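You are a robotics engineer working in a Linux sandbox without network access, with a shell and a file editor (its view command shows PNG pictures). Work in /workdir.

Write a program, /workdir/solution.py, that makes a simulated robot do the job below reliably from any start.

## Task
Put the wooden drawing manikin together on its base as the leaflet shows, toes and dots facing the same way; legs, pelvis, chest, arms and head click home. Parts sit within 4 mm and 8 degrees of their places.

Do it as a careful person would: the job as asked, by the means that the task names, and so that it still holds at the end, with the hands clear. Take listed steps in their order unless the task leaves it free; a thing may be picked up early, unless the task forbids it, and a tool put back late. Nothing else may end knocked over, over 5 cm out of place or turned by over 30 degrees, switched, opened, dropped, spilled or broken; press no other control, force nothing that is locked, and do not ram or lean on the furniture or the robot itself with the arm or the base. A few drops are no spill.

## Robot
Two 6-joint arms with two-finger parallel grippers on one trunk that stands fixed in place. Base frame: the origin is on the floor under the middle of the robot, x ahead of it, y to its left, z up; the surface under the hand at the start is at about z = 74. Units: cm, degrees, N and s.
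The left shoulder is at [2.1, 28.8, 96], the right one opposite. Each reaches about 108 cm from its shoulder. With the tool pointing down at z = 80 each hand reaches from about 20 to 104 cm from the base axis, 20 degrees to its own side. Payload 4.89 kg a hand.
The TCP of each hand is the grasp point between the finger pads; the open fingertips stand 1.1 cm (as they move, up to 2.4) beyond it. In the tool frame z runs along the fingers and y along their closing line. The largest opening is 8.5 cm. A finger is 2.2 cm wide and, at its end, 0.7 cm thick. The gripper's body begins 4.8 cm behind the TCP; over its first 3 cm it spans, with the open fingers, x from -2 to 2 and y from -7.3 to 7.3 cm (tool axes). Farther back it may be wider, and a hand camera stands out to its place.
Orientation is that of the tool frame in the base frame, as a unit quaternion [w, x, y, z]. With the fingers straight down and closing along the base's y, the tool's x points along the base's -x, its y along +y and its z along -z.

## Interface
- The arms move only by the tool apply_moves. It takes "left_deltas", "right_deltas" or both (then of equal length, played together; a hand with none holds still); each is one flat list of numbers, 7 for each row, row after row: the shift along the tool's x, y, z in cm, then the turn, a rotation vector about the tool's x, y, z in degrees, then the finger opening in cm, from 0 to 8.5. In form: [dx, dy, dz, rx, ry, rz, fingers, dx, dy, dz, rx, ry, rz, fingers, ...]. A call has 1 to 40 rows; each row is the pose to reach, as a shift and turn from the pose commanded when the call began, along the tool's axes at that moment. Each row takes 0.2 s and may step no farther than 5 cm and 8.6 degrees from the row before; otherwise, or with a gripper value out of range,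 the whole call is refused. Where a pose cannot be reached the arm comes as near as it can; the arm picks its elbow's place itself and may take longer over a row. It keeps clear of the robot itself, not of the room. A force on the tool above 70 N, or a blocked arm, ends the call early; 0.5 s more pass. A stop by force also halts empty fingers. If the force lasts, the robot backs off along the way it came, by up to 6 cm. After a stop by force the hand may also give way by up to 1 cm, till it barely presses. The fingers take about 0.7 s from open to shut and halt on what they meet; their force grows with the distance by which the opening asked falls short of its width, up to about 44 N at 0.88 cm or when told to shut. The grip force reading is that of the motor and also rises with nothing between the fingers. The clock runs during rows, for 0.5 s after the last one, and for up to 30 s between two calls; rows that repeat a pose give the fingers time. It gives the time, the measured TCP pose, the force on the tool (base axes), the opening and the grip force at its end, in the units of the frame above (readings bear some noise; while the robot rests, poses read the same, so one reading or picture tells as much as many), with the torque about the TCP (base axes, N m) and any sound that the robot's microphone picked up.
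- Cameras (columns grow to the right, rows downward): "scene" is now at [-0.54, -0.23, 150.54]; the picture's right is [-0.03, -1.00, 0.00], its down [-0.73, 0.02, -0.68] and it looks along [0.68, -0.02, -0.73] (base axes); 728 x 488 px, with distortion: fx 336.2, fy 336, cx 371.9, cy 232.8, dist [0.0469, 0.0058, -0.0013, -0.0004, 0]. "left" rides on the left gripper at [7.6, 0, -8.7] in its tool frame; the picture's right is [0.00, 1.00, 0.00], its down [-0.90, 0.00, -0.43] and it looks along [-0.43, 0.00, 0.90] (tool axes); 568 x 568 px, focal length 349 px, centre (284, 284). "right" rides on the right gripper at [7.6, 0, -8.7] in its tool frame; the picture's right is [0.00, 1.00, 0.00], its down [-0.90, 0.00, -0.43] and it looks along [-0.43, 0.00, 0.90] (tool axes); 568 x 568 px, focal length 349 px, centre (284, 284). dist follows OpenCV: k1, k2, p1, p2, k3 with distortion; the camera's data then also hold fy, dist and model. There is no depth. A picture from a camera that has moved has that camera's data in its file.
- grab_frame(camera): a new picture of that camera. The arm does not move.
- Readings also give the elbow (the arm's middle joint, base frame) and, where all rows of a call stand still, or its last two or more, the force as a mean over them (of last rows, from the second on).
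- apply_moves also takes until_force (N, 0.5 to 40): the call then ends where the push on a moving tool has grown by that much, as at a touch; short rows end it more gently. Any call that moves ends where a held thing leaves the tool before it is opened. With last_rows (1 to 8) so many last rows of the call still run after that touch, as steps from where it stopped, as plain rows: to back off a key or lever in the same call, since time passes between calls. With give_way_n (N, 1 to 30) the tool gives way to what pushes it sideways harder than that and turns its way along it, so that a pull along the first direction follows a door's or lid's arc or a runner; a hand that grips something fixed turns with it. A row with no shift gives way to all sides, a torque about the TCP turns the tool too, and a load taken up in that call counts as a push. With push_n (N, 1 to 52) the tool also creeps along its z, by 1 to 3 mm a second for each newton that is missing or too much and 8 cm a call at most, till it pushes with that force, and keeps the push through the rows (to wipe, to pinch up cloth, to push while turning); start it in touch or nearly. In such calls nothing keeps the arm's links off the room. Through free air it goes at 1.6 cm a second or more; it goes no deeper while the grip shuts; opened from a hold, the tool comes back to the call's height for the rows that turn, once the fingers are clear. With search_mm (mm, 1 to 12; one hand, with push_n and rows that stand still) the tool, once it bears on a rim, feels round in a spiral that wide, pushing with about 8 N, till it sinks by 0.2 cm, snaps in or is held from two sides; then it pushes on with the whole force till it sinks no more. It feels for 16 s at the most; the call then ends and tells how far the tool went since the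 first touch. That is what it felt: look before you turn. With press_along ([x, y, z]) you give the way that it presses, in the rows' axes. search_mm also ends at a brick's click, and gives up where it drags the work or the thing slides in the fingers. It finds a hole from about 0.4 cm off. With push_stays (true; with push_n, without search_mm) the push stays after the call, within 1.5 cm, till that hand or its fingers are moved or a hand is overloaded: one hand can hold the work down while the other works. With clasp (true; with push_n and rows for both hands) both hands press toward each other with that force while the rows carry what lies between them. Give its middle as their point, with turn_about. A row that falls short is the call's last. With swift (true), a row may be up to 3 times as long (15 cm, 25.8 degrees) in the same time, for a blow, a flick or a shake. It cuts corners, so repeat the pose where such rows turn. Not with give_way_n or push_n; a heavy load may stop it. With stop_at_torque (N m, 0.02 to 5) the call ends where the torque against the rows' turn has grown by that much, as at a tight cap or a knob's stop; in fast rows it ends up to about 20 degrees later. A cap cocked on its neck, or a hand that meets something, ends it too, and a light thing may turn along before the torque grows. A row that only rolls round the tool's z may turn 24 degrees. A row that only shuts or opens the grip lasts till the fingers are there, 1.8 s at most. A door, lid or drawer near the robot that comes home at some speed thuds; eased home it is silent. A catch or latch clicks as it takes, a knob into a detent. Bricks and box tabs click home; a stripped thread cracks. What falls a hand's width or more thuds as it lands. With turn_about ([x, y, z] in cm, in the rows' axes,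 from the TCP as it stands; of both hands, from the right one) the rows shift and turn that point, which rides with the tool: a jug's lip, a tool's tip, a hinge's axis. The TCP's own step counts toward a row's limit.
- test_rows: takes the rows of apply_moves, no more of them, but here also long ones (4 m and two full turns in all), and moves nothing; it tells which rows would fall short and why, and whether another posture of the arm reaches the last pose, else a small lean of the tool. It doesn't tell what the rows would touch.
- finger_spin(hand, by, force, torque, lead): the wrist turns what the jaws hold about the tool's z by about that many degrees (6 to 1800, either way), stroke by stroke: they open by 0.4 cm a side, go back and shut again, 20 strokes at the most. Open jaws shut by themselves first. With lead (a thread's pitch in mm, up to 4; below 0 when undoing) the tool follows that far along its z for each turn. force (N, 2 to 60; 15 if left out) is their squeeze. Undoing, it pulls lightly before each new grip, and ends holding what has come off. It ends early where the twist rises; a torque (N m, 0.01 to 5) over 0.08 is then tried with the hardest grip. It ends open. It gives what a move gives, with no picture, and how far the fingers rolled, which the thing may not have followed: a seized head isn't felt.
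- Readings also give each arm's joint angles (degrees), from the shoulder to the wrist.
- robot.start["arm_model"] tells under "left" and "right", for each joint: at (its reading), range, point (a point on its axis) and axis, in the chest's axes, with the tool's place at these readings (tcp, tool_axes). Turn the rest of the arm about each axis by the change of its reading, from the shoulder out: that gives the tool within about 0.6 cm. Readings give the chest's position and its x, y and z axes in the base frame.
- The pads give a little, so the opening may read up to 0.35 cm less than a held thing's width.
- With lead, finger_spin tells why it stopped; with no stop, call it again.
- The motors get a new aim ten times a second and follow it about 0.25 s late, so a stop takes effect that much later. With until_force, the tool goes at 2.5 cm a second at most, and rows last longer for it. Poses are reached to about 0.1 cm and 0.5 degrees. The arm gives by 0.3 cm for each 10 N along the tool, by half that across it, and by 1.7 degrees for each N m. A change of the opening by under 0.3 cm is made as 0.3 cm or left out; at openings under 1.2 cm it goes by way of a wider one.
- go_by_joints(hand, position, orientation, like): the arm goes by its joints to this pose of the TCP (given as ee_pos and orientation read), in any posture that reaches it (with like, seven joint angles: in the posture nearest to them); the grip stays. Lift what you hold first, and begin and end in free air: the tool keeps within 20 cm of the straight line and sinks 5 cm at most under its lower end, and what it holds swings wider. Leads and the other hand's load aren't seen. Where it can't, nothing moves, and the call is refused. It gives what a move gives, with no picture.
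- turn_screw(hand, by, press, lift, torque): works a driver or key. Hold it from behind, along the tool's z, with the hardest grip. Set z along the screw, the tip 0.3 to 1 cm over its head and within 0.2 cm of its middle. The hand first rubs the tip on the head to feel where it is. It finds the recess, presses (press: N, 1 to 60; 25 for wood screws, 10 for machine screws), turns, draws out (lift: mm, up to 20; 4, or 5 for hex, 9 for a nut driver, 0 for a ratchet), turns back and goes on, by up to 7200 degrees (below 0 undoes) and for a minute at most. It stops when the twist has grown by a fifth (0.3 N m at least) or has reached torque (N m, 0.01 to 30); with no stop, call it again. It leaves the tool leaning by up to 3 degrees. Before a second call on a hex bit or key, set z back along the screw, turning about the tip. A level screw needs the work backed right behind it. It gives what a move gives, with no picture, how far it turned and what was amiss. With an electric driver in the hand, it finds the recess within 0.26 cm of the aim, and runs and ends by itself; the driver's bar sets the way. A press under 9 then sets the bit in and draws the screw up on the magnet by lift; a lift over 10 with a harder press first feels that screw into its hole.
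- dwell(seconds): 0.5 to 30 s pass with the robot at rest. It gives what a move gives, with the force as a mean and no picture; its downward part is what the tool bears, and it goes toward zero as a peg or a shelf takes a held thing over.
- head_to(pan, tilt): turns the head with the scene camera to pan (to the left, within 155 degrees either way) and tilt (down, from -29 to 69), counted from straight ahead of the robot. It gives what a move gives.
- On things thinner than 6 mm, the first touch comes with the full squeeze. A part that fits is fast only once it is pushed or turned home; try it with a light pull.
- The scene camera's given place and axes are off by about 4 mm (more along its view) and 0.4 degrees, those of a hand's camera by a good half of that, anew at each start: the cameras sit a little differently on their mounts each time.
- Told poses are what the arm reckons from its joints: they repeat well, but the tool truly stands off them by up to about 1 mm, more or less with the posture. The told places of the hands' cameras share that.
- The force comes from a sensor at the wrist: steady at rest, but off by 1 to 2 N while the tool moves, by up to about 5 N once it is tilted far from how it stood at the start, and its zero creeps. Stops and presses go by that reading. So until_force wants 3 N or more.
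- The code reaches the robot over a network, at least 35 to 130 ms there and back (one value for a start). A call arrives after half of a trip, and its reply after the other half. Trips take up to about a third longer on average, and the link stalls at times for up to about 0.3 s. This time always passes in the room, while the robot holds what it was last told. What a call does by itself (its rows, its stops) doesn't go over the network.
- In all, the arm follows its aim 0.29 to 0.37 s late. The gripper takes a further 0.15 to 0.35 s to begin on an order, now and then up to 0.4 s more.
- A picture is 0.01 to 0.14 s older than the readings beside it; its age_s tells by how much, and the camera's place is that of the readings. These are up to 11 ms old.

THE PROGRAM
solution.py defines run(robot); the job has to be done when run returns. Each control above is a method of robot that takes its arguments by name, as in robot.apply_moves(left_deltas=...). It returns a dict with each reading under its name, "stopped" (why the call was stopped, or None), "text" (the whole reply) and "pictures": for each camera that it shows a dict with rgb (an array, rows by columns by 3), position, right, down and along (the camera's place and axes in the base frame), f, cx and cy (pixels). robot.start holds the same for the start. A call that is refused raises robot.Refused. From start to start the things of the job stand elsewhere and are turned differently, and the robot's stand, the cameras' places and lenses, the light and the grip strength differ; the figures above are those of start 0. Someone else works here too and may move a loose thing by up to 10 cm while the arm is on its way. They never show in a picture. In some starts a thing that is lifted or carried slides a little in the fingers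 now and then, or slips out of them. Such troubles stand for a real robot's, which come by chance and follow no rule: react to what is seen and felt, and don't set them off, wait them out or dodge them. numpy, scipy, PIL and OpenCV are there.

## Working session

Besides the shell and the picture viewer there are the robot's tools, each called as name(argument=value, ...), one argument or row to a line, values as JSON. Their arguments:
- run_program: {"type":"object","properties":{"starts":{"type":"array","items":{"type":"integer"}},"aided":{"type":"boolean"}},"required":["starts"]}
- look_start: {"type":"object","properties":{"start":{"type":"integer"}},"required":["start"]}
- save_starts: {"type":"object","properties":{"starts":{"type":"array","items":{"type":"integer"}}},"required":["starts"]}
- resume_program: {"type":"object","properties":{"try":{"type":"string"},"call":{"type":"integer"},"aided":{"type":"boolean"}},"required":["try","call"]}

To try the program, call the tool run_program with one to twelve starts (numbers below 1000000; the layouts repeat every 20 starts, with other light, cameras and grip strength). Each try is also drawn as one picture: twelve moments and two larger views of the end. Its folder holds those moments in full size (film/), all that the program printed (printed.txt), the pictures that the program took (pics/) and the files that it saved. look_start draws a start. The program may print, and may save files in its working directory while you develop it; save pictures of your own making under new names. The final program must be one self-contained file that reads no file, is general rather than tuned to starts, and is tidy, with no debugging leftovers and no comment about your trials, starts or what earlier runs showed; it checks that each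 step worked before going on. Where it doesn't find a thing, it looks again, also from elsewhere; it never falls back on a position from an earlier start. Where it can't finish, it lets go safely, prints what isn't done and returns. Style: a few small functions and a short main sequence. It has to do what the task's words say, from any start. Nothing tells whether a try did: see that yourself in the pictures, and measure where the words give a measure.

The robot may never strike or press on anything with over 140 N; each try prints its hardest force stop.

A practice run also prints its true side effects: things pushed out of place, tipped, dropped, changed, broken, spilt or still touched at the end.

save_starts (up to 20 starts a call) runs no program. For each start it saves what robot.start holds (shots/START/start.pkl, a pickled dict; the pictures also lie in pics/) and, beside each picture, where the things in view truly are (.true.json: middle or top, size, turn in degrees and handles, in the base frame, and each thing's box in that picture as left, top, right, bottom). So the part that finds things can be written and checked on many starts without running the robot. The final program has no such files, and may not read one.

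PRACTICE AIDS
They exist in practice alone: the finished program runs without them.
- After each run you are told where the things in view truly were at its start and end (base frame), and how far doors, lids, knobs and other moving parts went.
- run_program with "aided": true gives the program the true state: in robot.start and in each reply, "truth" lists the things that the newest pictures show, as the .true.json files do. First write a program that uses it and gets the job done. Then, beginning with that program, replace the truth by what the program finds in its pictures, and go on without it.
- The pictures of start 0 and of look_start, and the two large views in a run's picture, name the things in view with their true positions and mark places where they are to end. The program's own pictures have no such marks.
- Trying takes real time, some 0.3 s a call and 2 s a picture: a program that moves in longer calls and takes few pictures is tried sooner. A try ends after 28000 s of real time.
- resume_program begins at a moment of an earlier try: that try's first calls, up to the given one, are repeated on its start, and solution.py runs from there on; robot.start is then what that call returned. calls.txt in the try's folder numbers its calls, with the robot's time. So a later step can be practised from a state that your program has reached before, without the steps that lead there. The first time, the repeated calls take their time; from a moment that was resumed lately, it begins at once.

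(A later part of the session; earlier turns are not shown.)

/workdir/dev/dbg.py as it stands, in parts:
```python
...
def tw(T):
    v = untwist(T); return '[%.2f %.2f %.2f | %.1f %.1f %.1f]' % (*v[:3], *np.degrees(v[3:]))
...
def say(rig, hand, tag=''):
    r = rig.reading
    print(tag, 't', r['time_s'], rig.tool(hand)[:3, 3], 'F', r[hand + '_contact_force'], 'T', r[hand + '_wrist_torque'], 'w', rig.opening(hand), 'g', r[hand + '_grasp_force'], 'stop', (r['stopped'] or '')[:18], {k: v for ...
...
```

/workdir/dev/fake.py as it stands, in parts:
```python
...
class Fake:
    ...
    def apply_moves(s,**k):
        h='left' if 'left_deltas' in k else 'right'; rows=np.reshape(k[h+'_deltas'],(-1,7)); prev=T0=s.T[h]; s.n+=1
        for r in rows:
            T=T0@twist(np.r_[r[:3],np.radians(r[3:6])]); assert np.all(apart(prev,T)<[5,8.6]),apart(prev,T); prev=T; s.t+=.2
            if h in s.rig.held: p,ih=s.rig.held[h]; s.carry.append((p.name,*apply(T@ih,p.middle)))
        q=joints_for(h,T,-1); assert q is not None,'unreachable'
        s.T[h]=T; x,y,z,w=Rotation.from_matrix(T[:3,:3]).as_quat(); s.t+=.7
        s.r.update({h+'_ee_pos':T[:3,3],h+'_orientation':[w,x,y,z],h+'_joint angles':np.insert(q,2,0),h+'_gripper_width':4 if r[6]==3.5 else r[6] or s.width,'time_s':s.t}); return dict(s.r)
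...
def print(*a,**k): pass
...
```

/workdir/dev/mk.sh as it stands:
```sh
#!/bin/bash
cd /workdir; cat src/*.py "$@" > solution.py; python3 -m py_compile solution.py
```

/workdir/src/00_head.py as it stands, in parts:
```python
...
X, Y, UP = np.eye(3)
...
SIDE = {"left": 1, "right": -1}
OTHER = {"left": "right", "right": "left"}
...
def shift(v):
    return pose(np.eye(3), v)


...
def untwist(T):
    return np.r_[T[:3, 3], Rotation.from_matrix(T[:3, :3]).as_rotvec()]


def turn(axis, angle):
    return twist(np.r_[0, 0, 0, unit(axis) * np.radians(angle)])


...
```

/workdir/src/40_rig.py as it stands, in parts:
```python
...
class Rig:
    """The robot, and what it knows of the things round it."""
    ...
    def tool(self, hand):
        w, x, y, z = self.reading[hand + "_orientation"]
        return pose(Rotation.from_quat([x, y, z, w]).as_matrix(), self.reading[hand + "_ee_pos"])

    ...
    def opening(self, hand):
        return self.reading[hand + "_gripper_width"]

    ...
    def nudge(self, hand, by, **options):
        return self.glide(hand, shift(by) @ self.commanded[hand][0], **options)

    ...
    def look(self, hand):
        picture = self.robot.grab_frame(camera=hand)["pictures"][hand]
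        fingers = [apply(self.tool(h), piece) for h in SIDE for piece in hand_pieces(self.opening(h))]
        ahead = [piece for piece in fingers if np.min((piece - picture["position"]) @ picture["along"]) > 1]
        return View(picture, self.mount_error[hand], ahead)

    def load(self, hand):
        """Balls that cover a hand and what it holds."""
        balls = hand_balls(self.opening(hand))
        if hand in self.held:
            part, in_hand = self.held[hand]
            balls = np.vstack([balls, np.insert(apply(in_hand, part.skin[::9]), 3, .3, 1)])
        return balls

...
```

View /workdir/runs/017_start6/film.png

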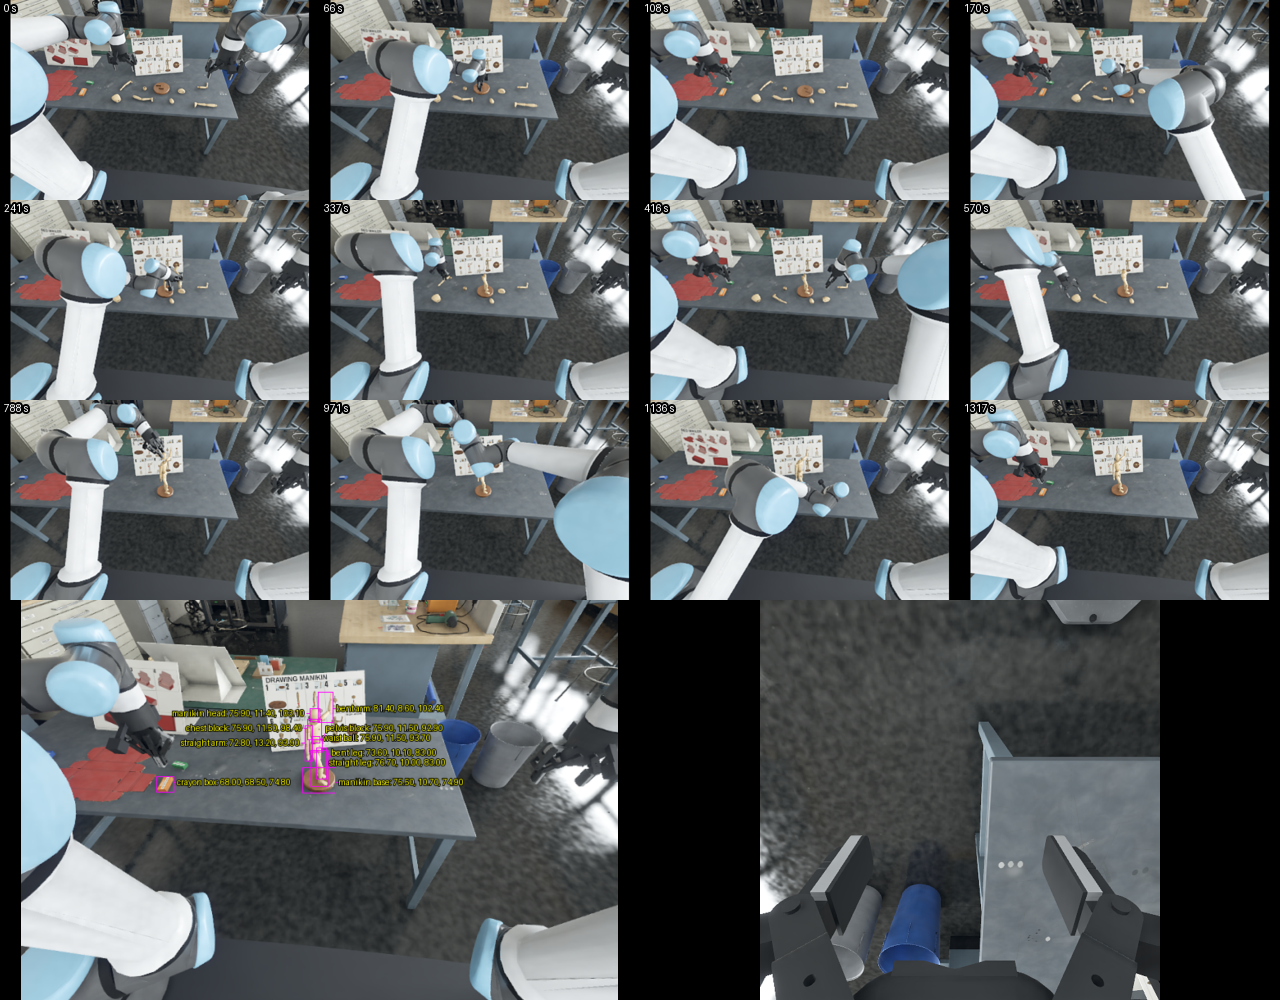

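```bash
cd /workdir && awk '/===== pelvis/{f=1} /===== waist/{f=0} f' runs/016_start9/log.txt | cut -c1-230 | tail -22; python3 - <<'E'
import json,glob
for f in glob.glob('/workdir/shots/3/pics/*scene*.true.json'):
    j=json.load(open(f))
    for t in (j if isinstance(j,list) else j.get('things',[])): print({k:v for k,v in t.items() if k!='box'})
E
grep -h -B3 -A3 "no longer" runs/016_start*/log.txt | cut -c1-200
```

```text
24 before grip straight arm m=1.00 d=[-0.03 -0.01 -0.00 | -0.0 -0.2 0.0] 
gripped t 388.7 [77.1  28.87 76.72] F [-0.1, 0.3, -0.4] T [-0.04, 0.0, -0.01] w 1.44 g 31.9 stop  {}
25 held straight arm m=0.96 d=[-0.02 -0.05 -0.02 | 0.0 -0.3 -0.2] 0.00 [0.02 -0.06 0.01 | -0.1 -0.3 0.2]
26 examine pelvis m=0.94 d=[0.00 0.00 0.00 | 0.9 -0.4 0.0] 0.94 
27 before grip pelvis m=0.96 d=[0.01 -0.02 -0.01 | -1.0 -0.2 -0.2] 
gripped t 431.0 [ 87.92 -17.86  76.4 ] F [0.4, 0.6, 1.0] T [-0.08, 0.06, 0.0] w 5.35 g 31.5 stop  {}
28 held pelvis m=0.99 d=[0.03 -0.05 -0.07 | -0.5 0.2 0.0] 0.00 [-0.05 -0.01 0.07 | 0.5 -0.2 -0.0]
29 examine pelvis m=0.94 d=[-0.00 -0.00 0.01 | 0.3 0.5 -0.2] 0.94 
30 before grip pelvis m=0.99 d=[0.10 0.12 -0.00 | 0.6 0.4 0.1] 
gripped t 477.8 [85.96 -7.36 76.49] F [0.3, -3.2, -2.3] T [0.02, -0.01, -0.15] w 5.35 g 31.7 stop  {}
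31 held pelvis m=0.92 d=[0.03 -0.02 -0.01 | 0.6 0.4 0.1] 0.00 [0.01 -0.05 0.04 | -0.3 -0.5 -0.4]
32 held pelvis m=0.86 d=[-0.06 -0.09 0.02 | 0.5 0.2 -1.4] 0.86 [-0.07 -0.00 0.07 | 1.4 0.4 0.5]
   off [-0.01 0.01 0.96 | 0.1 0.4 -2.1]
33 held pelvis m=0.90 d=[0.01 0.01 -0.01 | -0.2 -0.2 -0.0] 0.83 [0.01 0.01 0.00 | -0.1 -0.1 0.3]
   off [0.04 -0.02 0.03 | -0.1 -0.4 -0.2]
touch h=0.16 t 503.1 [73.66  4.52 91.42] F [-0.5, -3.5, -1.8] T [-0.01, -0.01, -0.24] w 5.35 g 31.4 stop stopped in row 15  {}
press 12 dz=0.00 t 505.6 [73.66  4.5  91.42] F [-0.2, -2.8, -1.6] T [-0.05, 0.04, -0.26] w 5.35 g 32.1 stop stopped in row 10  {}
press 16 dz=-0.01 t 508.5 [73.68  4.47 91.41] F [-0.7, -2.9, -0.7] T [-0.02, 0.04, -0.25] w 5.35 g 31.4 stop stopped in row 12  {}
press 20 dz=0.00 t 512.2 [73.62  4.46 91.42] F [-0.6, -3.4, 0.8] T [0.03, 0.06, -0.26] w 5.35 g 31.8 stop stopped in row 15  {}
press 24 dz=-2.43 t 519.9 [73.36  3.92 88.99] F [0.1, -4.5, -1.8] T [-0.08, 0.02, -0.28] w 4.97 g 31.6 stop stopped in row 5 ( {}
34 left pelvis m=0.91 d=[-0.27 -0.44 0.02 | -0.1 1.5 0.6] 0.81 
   sits [-0.09 -0.02 0.02 | -0.6 1.3 0.4] [72.66 2.31 74.08 | 0.1 -0.1 -22.0]
{'name': 'manikin base', 'centre': [67.6, 7.5, 74.9], 'size': [12.8, 12.8, 1.8], 'yaw': -77.0, 'tilt': 0, 'foot_top_z': [74.0, 75.8]}
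{'name': 'waist ball', 'centre': [76.6, 38.2, 74.9], 'size': [3.0, 3.0, 1.9], 'yaw': 11.0, 'tilt': 0, 'foot_top_z': [74.0, 75.9]}
{'name': 'straight leg', 'centre': [65.0, -14.7, 75.1], 'size': [2.2, 4.2, 15.7], 'yaw': -92.0, 'tilt': 89, 'foot_top_z': [73.8, 76.3]}
{'name': 'bent leg', 'centre': [64.4, 29.9, 75.1], 'size': [2.2, 6.6, 15.7], 'yaw': -101.0, 'tilt': 89, 'foot_top_z': [73.8, 76.3]}
{'name': 'pelvis block', 'centre': [90.3, -0.1, 75.1], 'size': [5.4, 3.3, 5.7], 'yaw': 153.0, 'tilt': 106, 'foot_top_z': [72.6, 77.7]}
{'name': 'chest block', 'centre': [90.9, 18.6, 75.7], 'size': [5.6, 3.5, 7.3], 'yaw': 177.0, 'tilt': 85, 'foot_top_z': [73.6, 77.8]}
{'name': 'straight arm', 'centre': [84.0, 32.6, 74.7], 'size': [3.9, 1.7, 12.7], 'yaw': -92.0, 'tilt': 88, 'foot_top_z': [73.6, 75.7]}
{'name': 'bent arm', 'centre': [76.0, -22.0, 74.6], 'size': [9.1, 1.7, 7.7], 'yaw': -105.0, 'tilt': 94, 'foot_top_z': [73.4, 75.8]}
{'name': 'manikin head', 'centre': [88.7, 6.3, 75.4], 'size': [3.0, 3.0, 4.0], 'yaw': -84.0, 'tilt': 86, 'foot_top_z': [73.4, 77.3]}
12 held straight leg m=0.77 d=[-0.05 0.06 -0.03 | 0.5 -0.7 0.0] 0.93 [-0.01 -0.06 0.07 | -0.5 0.5 -0.5]
13 held straight leg m=0.70 d=[0.09 -0.01 -0.00 | -0.5 -0.4 -0.3] 0.93 [-0.02 0.05 0.05 | 0.4 -0.6 -0.0]
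   off [1.53 -0.03 0.86 | -0.5 -0.4 -0.3]
Trouble: the straight leg is no longer in the fingers
14 survey bent leg m=0.00 d=[0.00 0.00 -0.00 | 0.0 0.0 -0.0] 0.00 0.00 0.00 0.00 0.00 0.00 0.00 0.00 
15 examine straight leg m=0.95 d=[-0.53 0.08 0.68 | -13.2 -3.3 -1.4] 
16 before grip straight leg m=0.84 d=[-0.05 0.00 -0.01 | -1.1 -0.3 -0.2] 
--
gripped t 1096.5 [ 86.32 -16.15  76.74] F [1.0, 0.2, 2.1] T [-0.17, 0.02, 0.03] w 2.85 g 39.4 stop  {}
75 held head m=1.00 d=[-0.09 0.01 -0.11 | 0.2 0.0 -1.1] 0.01 [-0.05 -0.10 0.11 | -0.8 0.2 0.8]
Trouble: the left hand did not arrive: stopped in row 6 (right hand): the held thing left the tool; the commanded pose is now the measured one
Trouble: the head is no longer in the fingers
76 survey figure m=0.00 d=[-0.00 0.00 0.00 | -0.0 0.0 0.0] 
77 survey figure m=0.00 d=[-0.00 0.00 0.00 | 0.0 -0.0 0.0] 
78 survey figure m=0.00 d=[-0.00 0.00 0.00 | 0.0 -0.0 0.0] 
--
48 before grip bent arm m=0.99 d=[-0.03 -0.01 -0.01 | 0.2 -0.2 -0.0] 
gripped t 686.7 [ 75.33 -20.97  76.74] F [0.2, -0.4, 0.2] T [0.05, 0.03, 0.02] w 1.73 g 32.0 stop  {}
49 held bent arm m=0.81 d=[-0.01 -0.17 -0.18 | -2.8 -2.4 -0.5] 0.00 [-0.08 -0.08 0.35 | -2.4 -2.8 0.3]
Trouble: the bent arm is no longer in the fingers
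50 survey head m=0.00 d=[-0.00 0.00 0.00 | -0.0 -0.0 0.0] 0.00 0.00 0.00 
===== bent arm robot time 721.4 cpu 141
51 examine bent arm m=1.00 d=[-0.03 0.00 0.02 | 0.3 0.0 0.0] 1.00 
```

```bash
cd /workdir && grep -E " (503.1|505.6|512.2) " runs/016_start9/calls.txt; grep -A8 " 512.2 " runs/016_start9/calls.txt; cat > dev/x1.py <<'E'
def run(robot):
    rig = Rig(robot)
    hand = min(SIDE, key=rig.opening); rig.asked[hand] = 0
    say(rig, hand, 'start')
    start = rig.tool(hand)
    rig.nudge(hand, .15 * UP); say(rig, hand, 'up')
    rig.nudge(hand, 0 * UP); say(rig, hand, 'up')
    give = -UP - start[:3, 2] * start[2, 2]
    for k in range(9):
        rig.nudge(hand, give / -give[2] * .1); say(rig, hand, f'step {k} cmd {rig.commanded[hand][0][:3,3]}')
        if 'snap' in rig.heard: break
E
dev/mk.sh dev/dbg.py dev/x1.py
```

```text
209 503.1 s apply_moves
210 505.6 s apply_moves
212 512.2 s apply_moves
212 512.2 s apply_moves
213 517.7 s apply_moves
214 519.9 s apply_moves
215 521.8 s apply_moves
216 524.2 s apply_moves
217 524.3 s grab_frame
218 524.4 s grab_frame
219 528.8 s apply_moves
220 534.1 s apply_moves
```

resume_program(
  try="016_start9",
  call=209,
)

```text
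start 9: the program ran to its end; ended at 517 s after 11 calls; force stops 0; side effects: mk pelvis is still touched; picture: runs/018_start9/film.png
truly, at the start (base frame, cm): manikin base middle [69.3, 8.7, 74.9], turned 79.0 degrees; waist ball middle [62.9, -4.4, 74.9], turned 153.0 degrees; straight leg middle [64.9, -18.7, 75.1], turned -101.0 degrees; bent leg middle [62.0, 27.4, 75.1], turned -99.0 degrees; pelvis block middle [89.5, -19.0, 75.1], turned 52.0 degrees; chest block middle [74.0, 50.1, 75.7], turned -50.0 degrees; straight arm middle [75.7, 27.8, 74.7], turned -91.0 degrees; bent arm middle [78.2, -22.1, 74.6], turned -94.0 degrees; manikin head middle [82.3, 14.7, 75.4], turned 81.0 degrees
truly, at the end (base frame, cm): manikin base middle [72.9, 2.7, 74.9], turned -21.0 degrees; waist ball middle [62.9, -4.4, 74.9], turned 153.0 degrees; straight leg middle [74.2, 2.1, 83.0], turned -20.0 degrees; bent leg middle [71.1, 1.8, 83.0], turned -21.0 degrees; pelvis block middle [73.3, 3.5, 93.0], turned -21.0 degrees; chest block middle [74.0, 50.1, 75.7], turned -50.0 degrees; straight arm middle [64.9, 27.0, 74.5], turned -30.0 degrees; bent arm middle [78.2, -22.1, 74.6], turned -94.0 degrees; manikin head middle [71.0, 17.9, 75.4], turned 81.0 degrees; leaflet middle [103.4, 24.3, 87.3], turned -108.0 degrees
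start t 503.1 [73.64  4.51 91.41] F [-0.5, -3.5, -1.8] T [-0.01, -0.01, -0.24] w 5.35 g 31.9 stop stopped in row 15  {}
up t 504.4 [73.65  4.5  91.54] F [-0.3, -3.4, -3.1] T [0.02, 0.03, -0.28] w 5.35 g 31.9 stop  {}
up t 505.7 [73.65  4.5  91.53] F [-0.4, -3.2, -3.1] T [-0.01, 0.03, -0.26] w 5.35 g 31.5 stop  {}
step 0 cmd [73.634  4.478 91.442] t 507.0 [73.64  4.5  91.44] F [-0.4, -3.7, -2.7] T [0.05, 0.01, -0.27] w 5.35 g 31.7 stop  {}
step 1 cmd [73.618  4.447 91.354] t 508.2 [73.61  4.45 91.4 ] F [0.9, -2.1, -0.2] T [0.0, 0.04, -0.29] w 5.35 g 31.5 stop  {}
step 2 cmd [73.61   4.417 91.278] t 509.5 [73.64  4.43 91.4 ] F [0.2, -1.6, 0.7] T [0.02, 0.07, -0.3] w 5.35 g 31.8 stop  {}
step 3 cmd [73.603  4.393 91.209] t 510.8 [73.65  4.44 91.39] F [-0.6, -0.8, 2.9] T [-0.03, 0.09, -0.31] w 5.35 g 31.9 stop  {}
step 4 cmd [73.594  4.372 91.143] t 512.1 [73.63  4.45 91.38] F [0.9, -0.9, 5.1] T [-0.02, 0.09, -0.32] w 5.35 g 31.3 stop  {}
step 5 cmd [73.63  4.42 91.37] t 513.4 [73.63  4.42 91.37] F [0.4, 0.6, 7.6] T [-0.02, 0.1, -0.33] w 5.35 g 32.0 stop  {}
step 6 cmd [73.628  4.399 91.32 ] t 514.6 [73.64  4.41 91.37] F [-0.3, 0.9, 9.6] T [-0.05, 0.12, -0.32] w 5.35 g 31.6 stop  {}
step 7 cmd [73.619  4.381 91.267] t 515.9 [73.63  4.41 91.36] F [-0.5, 0.8, 12.4] T [-0.04, 0.14, -0.35] w 5.35 g 31.8 stop  {}
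step 8 cmd [73.614  4.359 91.213] t 517.2 [73.64  4.39 91.35] F [-1.6, 1.0, 14.5] T [-0.08, 0.14, -0.29] w 5.35 g 31.4 stop  {}
```

```bash
cd /workdir && cat > dev/x1.py <<'E'
def run(robot):
    rig = Rig(robot)
    hand = min(SIDE, key=rig.opening); rig.asked[hand] = 0
    start = rig.tool(hand)
    rig.nudge(hand, .15 * UP)
    W = lambda: np.r_[rig.reading[hand + '_contact_force'], rig.reading[hand + '_wrist_torque']]
    zero = W()
    for k in range(13):
        w = W() - zero
        rig.nudge(hand, [.02 * w[0], .02 * w[1], -.1]); print(k, rig.tool(hand)[:3, 3], W() - zero, rig.heard)
        if 'snap' in rig.heard: break
E
dev/mk.sh dev/dbg.py dev/x1.py
```

```text
(no output)
```

resume_program(
  try="016_start9",
  call=209,
)

```text
start 9: the program ran to its end; ended at 519 s after 12 calls; force stops 0; side effects: mk pelvis is still touched; picture: runs/019_start9/film.png
truly, at the start (base frame, cm): manikin base middle [69.3, 8.7, 74.9], turned 79.0 degrees; waist ball middle [62.9, -4.4, 74.9], turned 153.0 degrees; straight leg middle [64.9, -18.7, 75.1], turned -101.0 degrees; bent leg middle [62.0, 27.4, 75.1], turned -99.0 degrees; pelvis block middle [89.5, -19.0, 75.1], turned 52.0 degrees; chest block middle [74.0, 50.1, 75.7], turned -50.0 degrees; straight arm middle [75.7, 27.8, 74.7], turned -91.0 degrees; bent arm middle [78.2, -22.1, 74.6], turned -94.0 degrees; manikin head middle [82.3, 14.7, 75.4], turned 81.0 degrees
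truly, at the end (base frame, cm): manikin base middle [72.9, 2.7, 74.9], turned -21.0 degrees; waist ball middle [62.9, -4.4, 74.9], turned 153.0 degrees; straight leg middle [74.2, 2.2, 83.0], turned -20.0 degrees; bent leg middle [71.1, 1.9, 83.0], turned -21.0 degrees; pelvis block middle [73.3, 3.7, 92.9], turned -21.0 degrees; straight arm middle [64.9, 27.0, 74.5], turned -30.0 degrees; bent arm middle [78.2, -22.1, 74.6], turned -94.0 degrees; manikin head middle [71.0, 17.9, 75.4], turned 81.0 degrees; leaflet middle [103.4, 24.3, 87.3], turned -108.0 degrees
0 [73.66  4.49 91.44] [-0.2   0.1  -0.2  -0.06  0.    0.05] 
1 [73.66  4.5  91.39] [-0.5  -0.6   2.2  -0.05  0.02  0.04] 
2 [73.67  4.48 91.39] [-0.8   0.8   3.3  -0.05  0.04  0.02] 
3 [73.68  4.5  91.39] [-0.8  -0.3   5.7  -0.05  0.05  0.02] 
4 [73.65  4.51 91.39] [ 0.4  -0.7   8.   -0.05  0.05  0.03] 
5 [73.7   4.48 91.39] [-0.9   0.7  11.    0.    0.09 -0.02] 
6 [73.67  4.51 91.38] [-0.1  -0.5  12.9  -0.04  0.08  0.  ] 
7 [73.67  4.49 91.38] [-0.5   0.8  15.2  -0.06  0.09  0.  ] 
8 [73.67  4.51 91.37] [ 0.   -0.7  17.7  -0.07  0.1  -0.02] 
9 [73.68  4.49 91.36] [-1.1   1.   20.1  -0.11  0.09  0.01] 
10 [73.67  4.52 91.26] [-1.2   0.6  20.3  -0.18  0.16  0.  ] snap
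```

```bash
cd /workdir && cat > dev/x1.py <<'E'
def run(robot):
    rig = Rig(robot)
    hand = min(SIDE, key=rig.opening); rig.asked[hand] = 0
    start = rig.tool(hand)
    rig.nudge(hand, .15 * UP)
    W = lambda: np.r_[rig.reading[hand + '_contact_force'], rig.reading[hand + '_wrist_torque']]
    zero = W()
    def go(M):
        T = rig.tool(hand); v = untwist(inv(T) @ M @ T)
        rig.reading = robot.apply_moves(**{hand + '_deltas': list(np.r_[v[:3], np.degrees(v[3:]), 0]) * 3})
        print(tw(inv(start) @ rig.tool(hand)), W() - zero, rig.reading.get('heard'))
    for k in range(3): go(shift(-.25 * UP))
    J = shift([73.3, 3.7, 90.1])
    for ax in (X, Y, UP):
        for a in (1.5, -3, 1.5):
            go(J @ turn(ax, a) @ inv(J))
    for k in range(5): go(shift(-.07 * UP))
E
dev/mk.sh dev/dbg.py dev/x1.py
```

```text
(no output)
```

resume_program(
  try="016_start9",
  call=209,
)

```text
start 9: the program ran to its end; ended at 526 s after 18 calls; force stops 0; side effects: mk pelvis is still touched; picture: runs/020_start9/film.png
truly, at the start (base frame, cm): manikin base middle [69.3, 8.7, 74.9], turned 79.0 degrees; waist ball middle [62.9, -4.4, 74.9], turned 153.0 degrees; straight leg middle [64.9, -18.7, 75.1], turned -101.0 degrees; bent leg middle [62.0, 27.4, 75.1], turned -99.0 degrees; pelvis block middle [89.5, -19.0, 75.1], turned 52.0 degrees; chest block middle [74.0, 50.1, 75.7], turned -50.0 degrees; straight arm middle [75.7, 27.8, 74.7], turned -91.0 degrees; bent arm middle [78.2, -22.1, 74.6], turned -94.0 degrees; manikin head middle [82.3, 14.7, 75.4], turned 81.0 degrees
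truly, at the end (base frame, cm): manikin base middle [73.0, 2.7, 74.9], turned -21.0 degrees; waist ball middle [62.9, -4.4, 74.9], turned 153.0 degrees; straight leg middle [74.3, 2.2, 83.0], turned -20.0 degrees; bent leg middle [71.2, 1.9, 83.0], turned -21.0 degrees; pelvis block middle [73.3, 3.7, 92.9], turned -21.0 degrees; straight arm middle [64.9, 27.0, 74.5], turned -30.0 degrees; bent arm middle [78.2, -22.1, 74.6], turned -94.0 degrees; manikin head middle [71.0, 17.9, 75.4], turned 81.0 degrees; leaflet middle [103.4, 24.3, 87.3], turned -108.0 degrees
[0.02 0.02 0.01 | 0.1 0.1 -0.0] [-0.5   0.    2.7  -0.1   0.04  0.05] None
[0.04 0.03 -0.00 | -0.1 -0.0 -0.1] [-1.3  -0.1   7.3  -0.12  0.06  0.05] None
[0.03 0.04 0.03 | -0.2 -0.2 0.0] [-1.2   1.6  14.4  -0.12  0.11  0.03] None
[0.04 0.07 0.00 | -0.1 0.7 -0.4] [-2.7  -0.3  15.   -0.17  0.03  0.03] None
[0.12 0.04 -0.02 | -0.7 -1.3 0.6] [-1.9  -0.7  15.6  -0.03  0.12 -0.03] None
[0.06 0.04 0.00 | -0.5 -0.4 0.1] [-1.4   0.6  15.3  -0.14  0.13  0.04] None
[0.09 0.09 -0.02 | 0.2 -0.9 -1.0] [-2.5  -0.1  14.6  -0.18 -0.07  0.05] None
[0.05 -0.02 -0.01 | -1.2 0.2 1.0] [ 0.2  -0.7  11.6  -0.15  0.17  0.01] None
[0.06 0.01 -0.02 | -0.4 -0.2 0.2] [ 0.2  -0.5  14.6  -0.13  0.11  0.04] None
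[0.07 -0.01 -0.04 | -1.9 -0.4 -0.7] [-0.2  -0.8  14.3  -0.09  0.05  0.1 ] None
[0.04 0.05 -0.00 | 0.6 -0.1 0.8] [-0.2  -1.   15.   -0.1   0.12  0.  ] None
[0.05 0.03 -0.01 | -0.5 -0.2 0.0] [-0.5  -0.7  15.   -0.1   0.08  0.03] None
[0.05 0.03 -0.01 | -0.5 -0.2 0.0] [-0.6  -0.9  14.7  -0.1   0.07  0.04] None
[0.06 0.05 -0.00 | -0.4 -0.3 0.1] [-1.3  -0.3  17.4  -0.09  0.09 -0.01] None
[0.07 0.04 0.01 | -0.5 -0.4 0.1] [-1.   -0.9  19.7  -0.1   0.06  0.  ] None
[0.07 0.04 0.01 | -0.5 -0.4 0.1] [-1.   -0.7  19.6  -0.12  0.06  0.01] None
[0.15 0.01 0.04 | -0.4 -0.3 0.1] [-1.4  -0.3  19.7  -0.18  0.17  0.  ] snap
```

```bash
cd /workdir && ls runs | tr '\n' ' '; for r in 012 013 014 015; do python3 dev/sum.py $r 2>/dev/null| cut -c1-260; done; cat dev/sum.py
```

```text
002_start1 003_start0 004_start6 005_start6 006_start2 007_start5 008_start5 009_start25 010_start25 011_start20 011_start21 011_start22 011_start23 011_start24 011_start26 011_start27 011_start28 011_start29 011_start41 011_start45 011_start48 012_start0 012_start25 013_start0 013_start25 014_start0 014_start25 015_start0 015_start1 015_start2 015_start3 016_start4 016_start5 016_start6 016_start7 016_start8 016_start9 017_start6 018_start9 019_start9 020_start9 015_start0 | SL t.08 S13/-.09 | BL slip14 t.11 S13/-.13 | P m32=0.49 t.16 S10/-.15 | WB t.06 | C t.17 S16/-.14 | BA t.13 S13/-.15 | SA !no grip was found for the strai | SA !no grip was found for the strai | SA !no grip was found for the strai | SA !no grip wa
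015_start1 | SL t.10 S16/-.13 | BL t.57 t.52 t.49 t.09 S13/-.13 | P t.15 S20/-.11 | WB t.05 | C t.14 S20/-.42 | BA slip53 slip54 t.14 S10/-.15 | SA !no grip was found for the strai | SA !no grip was found for the strai | SA !no grip was found for the strai | S
015_start2 | SL t.10 S10/-.09 | BL t.13 S13/-.26 | P t.16 S13/-.15 | WB !the waist ball is not where it | WB slip42 slip43 t.03 | C t.14 S16/-.16 | BA t.14 S13/-.15 | SA !no grip was found for the strai | SA !no grip was found for the strai | SA !no grip was f
015_start3 | SL t.13 S13/-.11 | BL t.55 t.55 t.58 t.56 t.61 t.61 t.50 t.48 t.46 t.44 t.58 t.58 !the bent leg does not go in | BL t.06 S10/-.12 | P t.17 S16/-.16 | WB t.04 | C t.14 S10/-.11 | BA t.09 S20/-.13 | SA !no grip was found for the strai | SA !no grip 
import sys,glob,re
for d in sorted(glob.glob('/workdir/runs/'+sys.argv[1]+'*')):
    out=[d.split('/')[-1]]; last=None
    for l in open(d+'/log.txt'):
        if l.startswith('====='): out.append('| '+''.join(w[0] for w in l[6:].split(' robot')[0].split()).upper())
        elif l.startswith('touch'): out.append('t'+re.search(r'h=(\S+)',l)[1].replace('0.','.'))
        elif l.startswith('press'):
            last='%s/%s'%re.search(r'press (\d+) dz=(\S+)',l).groups()
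            if 'snap' in l: out.append('S'+last.replace('0.','.')); last=None
        elif 'sits' in l and last: out.append('NOSNAP'+last); last=None
        elif l.startswith('Trouble'): out.append('!'+l[9:40].strip())
        elif l.startswith('gripped'): g=re.search(r' g (\S+)',l)[1]
        elif ' held ' in l:
            v=[float(x) for x in re.findall(r'-?\d+\.\d+',l.split('[')[-1])]; m=float(re.search(r'm=(\S+)',l)[1])
            if max(map(abs,v[:3]))>.3 or max(map(abs,v[3:]))>4: out.append('slip%s'%l.split()[0])
            if m<.5: out.append('m%s=%.2f'%(l.split()[0],m))
    print(*out,'grip',g)
```

```bash
cd /workdir && grep -h -E "^(=====|press|touch)" runs/016_start{4,5,8}/log.txt | cut -c1-150 | grep -v "touch h=0.[5-9]" | head -90
```

```text
===== straight leg robot time 256.8 cpu 87
===== straight leg robot time 461.3 cpu 152
touch h=0.10 t 526.9 [73.17  3.98 87.59] F [-0.4, -2.0, 3.9] T [0.25, 0.15, 0.2] w 2.07 g 35.6 stop stopped in row 13  {}
press 12 dz=-0.03 t 530.3 [73.32  3.91 87.56] F [-0.8, -0.7, 6.4] T [0.17, 0.11, 0.13] w 2.07 g 35.9 stop stopped in row 14  {}
press 16 dz=-0.03 t 534.1 [73.31  3.95 87.56] F [-0.5, -1.1, 6.6] T [0.25, 0.1, 0.18] w 2.07 g 35.9 stop stopped in row 16  {}
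press 20 dz=-0.18 t 538.8 [73.28  3.88 87.41] F [-1.8, -0.5, 6.4] T [0.18, 0.09, 0.09] w 2.07 g 36.1 stop stopped in row 20  {'heard': 'snap'}
===== bent leg robot time 547.6 cpu 163
touch h=0.11 t 647.8 [69.04  2.3  82.23] F [0.2, 0.4, 1.6] T [-0.01, 0.02, 0.01] w 1.66 g 36.0 stop stopped in row 12  {}
press 12 dz=-0.17 t 651.3 [69.17  2.33 82.06] F [-0.3, 0.5, 0.3] T [-0.02, -0.07, 0.0] w 1.66 g 36.0 stop stopped in row 15  {'heard': 'snap'}
===== pelvis robot time 661.0 cpu 177
touch h=0.13 t 852.5 [73.78  4.78 91.38] F [0.8, -4.6, 2.0] T [0.33, 0.07, -0.32] w 5.37 g 36.4 stop stopped in row 15  {}
press 12 dz=-0.13 t 855.5 [73.79  4.74 91.25] F [1.3, -5.4, 1.4] T [0.26, 0.05, -0.32] w 5.37 g 35.6 stop stopped in row 12  {'heard': 'snap'}
===== waist ball robot time 864.5 cpu 205
touch h=0.03 t 922.0 [73.26  4.59 95.59] F [1.4, -3.6, 2.0] T [0.46, 0.19, -0.06] w 2.92 g 35.6 stop stopped in row 15  {}
===== chest robot time 930.9 cpu 210
touch h=1.04 t 992.2 [ 73.65   4.39 100.2 ] F [1.4, -3.4, 0.7] T [0.27, 0.15, -0.25] w 5.55 g 35.8 stop stopped in row 6 ( {}
touch h=0.17 t 1000.7 [73.69  4.45 99.33] F [1.1, -3.4, 1.0] T [0.25, 0.15, -0.24] w 5.55 g 35.5 stop stopped in row 13  {}
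press 12 dz=-0.12 t 1003.8 [73.64  4.39 99.21] F [1.7, -2.7, 0.6] T [0.17, 0.14, -0.24] w 5.55 g 35.5 stop stopped in row 13  {'heard': 'snap'}
===== bent arm robot time 1012.7 cpu 222
touch h=0.09 t 1063.5 [77.31  0.09 99.51] F [2.1, 1.4, 2.0] T [-0.21, 0.0, 0.2] w 1.7 g 36.0 stop stopped in row 21  {}
press 12 dz=-0.02 t 1066.0 [77.31  0.07 99.49] F [2.0, 1.5, 2.4] T [-0.17, -0.05, 0.2] w 1.7 g 35.5 stop stopped in row 9 ( {}
press 16 dz=-0.11 t 1069.1 [77.35  0.08 99.4 ] F [1.9, 1.1, 2.8] T [-0.1, -0.09, 0.19] w 1.7 g 36.1 stop stopped in row 13  {'heard': 'snap'}
===== straight arm robot time 1077.9 cpu 226
touch h=1.45 t 1129.8 [67.88  4.12 96.47] F [2.0, 0.9, 0.1] T [-0.04, -0.08, 0.19] w 1.44 g 35.7 stop stopped in row 7 ( {}
touch h=0.14 t 1139.0 [67.97  4.13 95.17] F [1.7, 0.8, 1.0] T [-0.03, -0.11, 0.18] w 1.44 g 35.7 stop stopped in row 16  {}
press 12 dz=-0.16 t 1141.8 [67.92  4.16 95.01] F [2.8, 1.9, 1.8] T [-0.03, -0.17, 0.11] w 1.44 g 35.7 stop stopped in row 11  {'heard': 'snap'}
===== head robot time 1150.4 cpu 231
===== head robot time 1284.5 cpu 244
===== head robot time 1412.0 cpu 256
===== straight leg robot time 128.2 cpu 50
touch h=0.11 t 188.9 [73.17  3.93 86.96] F [1.1, -1.6, 3.8] T [0.3, 0.29, 0.16] w 2.0 g 37.3 stop stopped in row 13  {}
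press 12 dz=-0.05 t 192.3 [73.31  3.88 86.91] F [1.8, 0.0, 4.4] T [0.15, 0.19, 0.04] w 2.0 g 37.2 stop stopped in row 14  {}
press 16 dz=-0.18 t 195.7 [73.24  3.91 86.78] F [-0.6, -0.6, 4.4] T [0.22, 0.18, 0.07] w 2.0 g 36.8 stop stopped in row 14  {'heard': 'snap'}
===== bent leg robot time 205.2 cpu 63
touch h=0.13 t 307.2 [69.21  2.37 82.25] F [0.2, -0.2, 3.7] T [0.14, 0.27, 0.07] w 1.68 g 36.6 stop stopped in row 13  {}
press 12 dz=-0.14 t 309.9 [69.3   2.34 82.11] F [-0.9, -0.4, 3.2] T [0.14, 0.1, 0.12] w 1.68 g 36.9 stop stopped in row 11  {'heard': 'snap'}
===== pelvis robot time 319.5 cpu 78
touch h=0.12 t 513.0 [73.79  4.71 91.34] F [-2.4, -0.4, -0.7] T [-0.27, 0.06, 0.31] w 5.37 g 36.3 stop stopped in row 14  {}
press 12 dz=-0.11 t 515.9 [73.8   4.71 91.23] F [-1.7, -0.1, -0.8] T [-0.3, 0.04, 0.32] w 5.37 g 36.7 stop stopped in row 11  {'heard': 'snap'}
===== waist ball robot time 525.1 cpu 103
touch h=0.02 t 576.3 [73.85  3.25 95.48] F [2.9, 1.5, -0.4] T [-0.02, 0.36, 0.3] w 2.87 g 37.2 stop stopped in row 15  {}
===== chest robot time 585.4 cpu 107
touch h=-0.09 t 639.2 [73.69  4.5  99.08] F [-2.2, -0.5, 0.0] T [-0.13, -0.1, 0.21] w 5.57 g 36.3 stop stopped in row 19  {}
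press 12 dz=-0.11 t 642.5 [73.63  4.4  98.97] F [-1.7, -1.2, 0.7] T [-0.19, -0.06, 0.16] w 5.57 g 36.4 stop stopped in row 13  {}
press 16 dz=-0.12 t 645.6 [73.66  4.42 98.96] F [-1.7, -1.1, 0.7] T [-0.29, -0.05, 0.16] w 5.57 g 36.5 stop stopped in row 13  {}
press 20 dz=-0.36 t 650.1 [73.69  4.38 98.72] F [-2.0, -1.7, 2.1] T [-0.3, -0.07, 0.15] w 5.57 g 36.1 stop stopped in row 20  {'heard': 'snap'}
===== bent arm robot time 659.7 cpu 110
touch h=1.33 t 713.5 [ 77.67   0.12 100.78] F [2.9, 2.5, 0.0] T [0.05, -0.05, 0.4] w 1.59 g 36.5 stop stopped in row 7 ( {}
touch h=0.10 t 722.5 [77.69  0.07 99.52] F [2.3, 2.3, 2.5] T [0.11, 0.14, 0.35] w 1.57 g 37.1 stop stopped in row 15  {}
press 12 dz=-0.12 t 725.2 [77.75  0.07 99.4 ] F [3.1, 1.8, 2.4] T [0.23, 0.08, 0.45] w 1.57 g 37.0 stop stopped in row 11  {'heard': 'snap'}
===== straight arm robot time 733.9 cpu 115
touch h=0.14 t 848.4 [68.3   3.81 95.74] F [3.4, 1.7, 1.6] T [-0.04, 0.0, 0.5] w 1.45 g 37.0 stop stopped in row 21  {}
press 12 dz=-0.08 t 851.0 [68.34  3.88 95.66] F [2.9, 1.9, 2.7] T [0.07, -0.1, 0.41] w 1.45 g 36.2 stop stopped in row 10  {}
press 16 dz=-0.09 t 854.0 [68.32  3.83 95.65] F [2.6, 0.8, 4.1] T [0.04, -0.11, 0.47] w 1.45 g 36.2 stop stopped in row 12  {}
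press 20 dz=-0.45 t 858.3 [68.34  3.86 95.29] F [2.0, 1.4, 4.2] T [0.08, -0.22, 0.4] w 1.45 g 37.1 stop stopped in row 19  {'heard': 'snap'}
===== head robot time 867.1 cpu 127
===== head robot time 984.9 cpu 137
===== head robot time 1102.4 cpu 144
===== straight leg robot time 159.0 cpu 52
touch h=0.09 t 214.0 [73.46  0.15 87.75] F [0.7, -0.7, 0.2] T [-0.01, -0.01, 0.13] w 2.09 g 32.9 stop stopped in row 13  {}
press 12 dz=0.00 t 217.1 [73.62  0.13 87.75] F [1.5, 0.0, 2.2] T [-0.02, 0.0, 0.09] w 2.09 g 32.4 stop stopped in row 13  {}
press 16 dz=-0.13 t 220.6 [73.49  0.12 87.62] F [0.5, -0.5, -0.2] T [-0.04, -0.08, 0.09] w 2.09 g 32.6 stop stopped in row 14  {'heard': 'snap'}
===== bent leg robot time 230.0 cpu 62
touch h=0.10 t 335.7 [69.38 -1.42 82.27] F [0.6, -1.1, 0.1] T [0.06, -0.03, 0.22] w 1.67 g 32.7 stop stopped in row 13  {}
press 12 dz=-0.05 t 338.6 [69.48 -1.43 82.22] F [1.8, -1.4, 2.9] T [-0.03, -0.13, 0.2] w 1.67 g 32.8 stop stopped in row 12  {}
press 16 dz=-0.47 t 343.1 [69.51 -1.46 81.8 ] F [-2.8, 0.3, 17.1] T [0.03, -0.16, 0.21] w 1.67 g 32.7 stop  {'heard': 'snap'}
===== pelvis robot time 352.8 cpu 79
touch h=0.18 t 553.6 [73.92  0.96 91.26] F [-4.9, -0.5, 0.7] T [0.11, -0.16, 0.49] w 5.36 g 32.6 stop stopped in row 15  {}
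press 12 dz=0.00 t 556.0 [73.93  0.95 91.26] F [-5.1, 0.0, 1.2] T [0.05, -0.14, 0.46] w 5.36 g 32.7 stop stopped in row 9 ( {}
press 16 dz=0.00 t 558.9 [73.91  0.95 91.26] F [-5.2, -0.6, 1.5] T [0.06, -0.15, 0.5] w 5.36 g 32.4 stop stopped in row 11  {}
press 20 dz=-0.13 t 562.4 [73.92  0.97 91.13] F [-5.3, -0.1, 1.1] T [0.05, -0.23, 0.54] w 5.36 g 32.6 stop stopped in row 15  {'heard': 'snap'}
===== waist ball robot time 571.3 cpu 106
touch h=0.02 t 632.2 [73.37  0.94 95.53] F [-2.7, -0.4, -0.4] T [0.02, -0.27, 0.24] w 2.96 g 32.9 stop stopped in row 14  {}
===== chest robot time 640.6 cpu 113
touch h=0.12 t 697.4 [73.82  0.81 99.29] F [-3.5, -0.3, 1.0] T [0.13, -0.25, 0.29] w 5.59 g 32.5 stop stopped in row 18  {}
press 12 dz=-0.13 t 700.5 [73.76  0.73 99.16] F [-3.2, 0.0, 0.5] T [0.03, -0.17, 0.28] w 5.59 g 32.7 stop stopped in row 13  {'heard': 'snap'}
===== bent arm robot time 709.1 cpu 116
touch h=0.10 t 762.5 [77.63 -3.64 99.58] F [-2.3, -2.2, -1.5] T [0.49, -0.06, -0.13] w 1.71 g 33.1 stop stopped in row 21  {}
press 12 dz=-0.11 t 765.2 [77.64 -3.65 99.47] F [-2.2, -2.0, -0.3] T [0.55, -0.08, -0.14] w 1.71 g 32.6 stop stopped in row 11  {'heard': 'snap'}
===== straight arm robot time 774.3 cpu 120
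touch h=0.19 t 821.4 [68.31  0.26 95.48] F [-2.3, -1.9, -1.2] T [0.3, -0.24, -0.08] w 1.44 g 33.3 stop stopped in row 19  {}
press 12 dz=-0.14 t 824.3 [68.4   0.29 95.34] F [-1.7, -2.5, -0.2] T [0.3, -0.27, 0.0] w 1.44 g 32.7 stop stopped in row 12  {}
press 16 dz=-0.23 t 827.4 [68.38  0.33 95.25] F [-1.8, -2.3, -0.1] T [0.45, -0.33, -0.07] w 1.44 g 32.6 stop stopped in row 13  {'heard': 'snap'}
===== head robot time 836.0 cpu 126
```

```bash
cd /workdir && grep -E " (214.0|335.7|821.4) " runs/016_start8/calls.txt; cat > dev/x1.py <<'E'
def run(robot):
    rig = Rig(robot)
    hand = min(SIDE, key=rig.opening); rig.asked[hand] = 0
    start = rig.tool(hand)
    rig.nudge(hand, .15 * UP)
    W = lambda: np.r_[rig.reading[hand + '_contact_force'], rig.reading[hand + '_wrist_torque']]
    zero = W()
    def rep(tag): print(tag, (rig.tool(hand) - start)[:3, 3], W() - zero, rig.reading.get('heard'), (rig.reading['stopped'] or '')[:120], rig.opening(hand))
    def go(M):
        T = rig.tool(hand); v = untwist(inv(T) @ M @ T)
        rig.reading = robot.apply_moves(**{hand + '_deltas': list(np.r_[v[:3], np.degrees(v[3:]), 0]) * 3}); rep('go')
    for k in range(12):
        go(shift(-.1 * UP))
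        if rig.reading.get('heard'): break
    rig.commanded[hand] = rig.tool(hand), 1
    go(shift(.7 * UP))
    for step, f in ((.07, 20), (.25, 24), (.5, 28)):
        rig.commanded[hand] = rig.tool(hand), 1
        if rig.nudge(hand, -1.5 * UP, step=step, until_force=f):
            rep(f'{step} {f}'); go(shift(.7 * UP))
        else: rep(f'{step} {f}')
E
dev/mk.sh dev/dbg.py dev/x1.py
```

```text
86 214.0 s apply_moves
136 335.7 s apply_moves
349 821.4 s apply_moves
```

resume_program(
  try="016_start8",
  call=136,
)

```text
start 8: the program ran to its end; ended at 365 s after 18 calls; force stops 0; side effects: mk leg bent is still touched; picture: runs/021_start8/film.png
truly, at the start (base frame, cm): manikin base middle [81.2, -16.7, 74.9], turned -134.0 degrees; waist ball middle [62.3, -0.9, 74.9], turned 112.0 degrees; straight leg middle [68.1, -40.1, 75.1], turned -53.0 degrees; bent leg middle [69.0, 15.3, 75.1], turned -97.0 degrees; pelvis block middle [98.8, -7.9, 75.1], turned 42.0 degrees; chest block middle [82.5, 8.6, 75.7], turned -63.0 degrees; straight arm middle [87.5, 19.0, 74.7], turned -73.0 degrees; bent arm middle [89.7, -42.0, 74.6], turned -104.0 degrees; manikin head middle [65.8, -23.1, 75.4], turned 127.0 degrees
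truly, at the end (base frame, cm): manikin base middle [73.0, -1.0, 74.9], turned -22.0 degrees; waist ball middle [62.3, -0.9, 74.9], turned 112.0 degrees; straight leg middle [74.3, -1.5, 83.1], turned -22.0 degrees; bent leg middle [71.2, -1.8, 83.1], turned -23.0 degrees; pelvis block middle [98.8, -7.9, 75.1], turned 42.0 degrees; chest block middle [82.5, 8.6, 75.7], turned -63.0 degrees; straight arm middle [87.5, 19.0, 74.7], turned -73.0 degrees; bent arm middle [89.7, -42.0, 74.6], turned -104.0 degrees; leaflet middle [115.8, -1.9, 87.3], turned -94.0 degrees
truly, parts that move: red mailer right front ear turns from 90 (shut) to 0 (open) degrees: -0 at the start, -0 to -0 on the way, -0 at the end; red mailer right inner wall turns from 90 (shut) to 0 (open) degrees: 0 at the start, 0 to 0 on the way, 0 at the end; red mailer right wall top turns from 90 (shut) to 0 (open) degrees: -0 at the start, -0 to -0 on the way, -0 at the end; red mailer right outer wall turns from 90 (shut) to 0 (open) degrees: -0 at the start, -0 to -0 on the way, -0 at the end
go [ 0.02  0.01 -0.01] [ 0.1   0.5   0.8  -0.04  0.02 -0.04] None  1.67
go [ 0.01  0.02 -0.02] [-0.2   0.7   3.1  -0.1  -0.06 -0.05] None  1.67
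go [-0.01  0.03 -0.03] [ 0.1   0.7   5.7  -0.13 -0.01 -0.09] None  1.67
go [-0.01  0.03 -0.03] [ 0.    0.7   5.5  -0.13 -0.05 -0.06] None  1.67
go [-0.01  0.05 -0.04] [ 0.2   0.5   7.5  -0.18 -0.1  -0.06] None  1.67
go [-0.02  0.08 -0.05] [ 0.2   0.5   9.7  -0.18 -0.1  -0.06] None  1.67
go [-0.05  0.05 -0.06] [ 0.7   0.4  11.4  -0.1  -0.14  0.02] None  1.67
go [-0.05  0.09 -0.08] [ 0.2   0.1  12.9  -0.21 -0.21 -0.02] None  1.67
go [-0.07  0.07 -0.09] [-0.1   0.5  14.8  -0.21 -0.28  0.01] None  1.67
go [ 0.01  0.01 -0.2 ] [ 2.5  -0.7  14.8  -0.25 -0.2  -0.15] snap  1.67
go [ 0.01  0.   -0.18] [-0.2   1.1   1.3  -0.17 -0.16 -0.14] None  1.67
0.07 20 [ 0.    0.07 -0.83] [ 0.9   1.   17.1  -0.19 -0.25  0.02] None  1.67
go [ 0.    0.07 -0.82] [ 0.5   2.3   4.   -0.05 -0.22  0.05] None  1.67
0.25 24 [ 0.02  0.16 -1.79] [ 1.4   2.7  14.6  -0.16 -0.21  0.03] None  1.52
go [-0.05 -0.03 -1.78] [-1.2   1.8   0.4  -0.06 -0.07  0.01] None  1.52
0.5 28 [-0.02  0.05 -2.57] [ 0.    0.7  14.4  -0.18 -0.18 -0.06] None  1.44
go [-0.02  0.05 -2.55] [-0.6   1.    0.9  -0.09 -0.13 -0.07] None  1.44
```

```bash
cd /workdir && cat > dev/x1.py <<'E'
def run(robot):
    rig = Rig(robot)
    hand = min(SIDE, key=rig.opening); rig.asked[hand] = 0
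    start = rig.tool(hand)
    rig.nudge(hand, .15 * UP)
    W = lambda: np.r_[rig.reading[hand + '_contact_force'], rig.reading[hand + '_wrist_torque']]
    zero = W()
    def rep(tag): print(tag, (rig.tool(hand) - start)[:3, 3], W() - zero, rig.reading.get('heard') or '', (rig.reading['stopped'] or '')[:120], rig.opening(hand))
    def go(M):
        T = rig.tool(hand); v = untwist(inv(T) @ M @ T)
        rig.reading = robot.apply_moves(**{hand + '_deltas': np.ravel([np.r_[v[:3] * s, np.degrees(v[3:]), 0] for s in (.33, .66, 1, 1)]).tolist()}); rep('go')
    for k in range(24):
        go(shift(-.3 * UP))
        if (W() - zero)[2] > 29: break
    rig.look(OTHER[hand])
E
dev/mk.sh dev/dbg.py dev/x1.py
```

```text
(no output)
```

resume_program(
  try="016_start8",
  call=136,
)

```text
start 8: the program ran to its end; ended at 363 s after 19 calls; force stops 0; side effects: mk leg bent is still touched; picture: runs/022_start8/film.png
truly, at the start (base frame, cm): manikin base middle [81.2, -16.7, 74.9], turned -134.0 degrees; waist ball middle [62.3, -0.9, 74.9], turned 112.0 degrees; straight leg middle [68.1, -40.1, 75.1], turned -53.0 degrees; bent leg middle [69.0, 15.3, 75.1], turned -97.0 degrees; pelvis block middle [98.8, -7.9, 75.1], turned 42.0 degrees; chest block middle [82.5, 8.6, 75.7], turned -63.0 degrees; straight arm middle [87.5, 19.0, 74.7], turned -73.0 degrees; bent arm middle [89.7, -42.0, 74.6], turned -104.0 degrees; manikin head middle [65.8, -23.1, 75.4], turned 127.0 degrees
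truly, at the end (base frame, cm): manikin base middle [73.1, -0.9, 74.9], turned -22.0 degrees; waist ball middle [62.3, -0.9, 74.9], turned 112.0 degrees; straight leg middle [74.4, -1.4, 83.1], turned -22.0 degrees; bent leg middle [71.3, -1.6, 83.1], turned -23.0 degrees; pelvis block middle [98.8, -7.9, 75.1], turned 42.0 degrees; chest block middle [82.5, 8.6, 75.7], turned -63.0 degrees; bent arm middle [89.7, -42.0, 74.6], turned -104.0 degrees; manikin head middle [65.8, -23.1, 75.4], turned 127.0 degrees; leaflet middle [115.8, -1.9, 87.3], turned -94.0 degrees
go [ 0.01  0.02 -0.04] [ 0.1   0.3   5.2  -0.09  0.03 -0.03]   1.67
go [ 0.    0.05 -0.05] [ 0.1   0.3   9.1  -0.15 -0.05 -0.04]   1.67
go [-0.04  0.07 -0.09] [ 0.1   1.1  14.6  -0.18 -0.2   0.01]   1.67
go [ 0.03  0.03 -0.3 ] [-0.5  -1.1  16.2  -0.2  -0.34 -0.03] snap  1.67
go [ 0.05  0.04 -0.54] [-0.6  -0.7  16.7  -0.25 -0.32 -0.11]   1.67
go [ 0.05  0.06 -0.78] [ 0.7   0.6  17.7  -0.09 -0.27  0.07]   1.67
go [ 0.04  0.14 -1.24] [ 1.2   2.1  15.1  -0.13 -0.21  0.02]   1.63
go [ 0.04  0.17 -1.55] [ 1.    1.9  14.9  -0.12 -0.24  0.06]   1.56
go [-0.01  0.15 -1.87] [ 3.    3.8  14.4  -0.14 -0.23  0.11]   1.52
go [ 0.02  0.19 -2.17] [ 2.8   4.9  14.9  -0.19 -0.18  0.02]   1.48
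go [ 0.02  0.21 -2.44] [ 3.6   4.6  14.2  -0.15 -0.16  0.02]   1.44
go [ 0.03  0.22 -2.79] [ 3.1   4.4  14.6  -0.13 -0.16  0.04]   1.41
go [-0.01  0.24 -3.11] [ 4.5   7.4  14.4  -0.13 -0.22  0.13]   1.37
go [-0.01  0.27 -3.27] [ 1.7   6.7  16.9  -0.14 -0.19  0.12]   1.33
go [-0.01  0.27 -3.28] [ 1.6   5.9  22.6  -0.19 -0.21  0.12]   1.33
go [-0.02  0.27 -3.29] [ 3.7   4.6  28.1  -0.26 -0.23  0.15]   1.33
go [-0.02  0.27 -3.3 ] [ 3.1   4.3  33.9  -0.38 -0.23  0.08]   1.33
```

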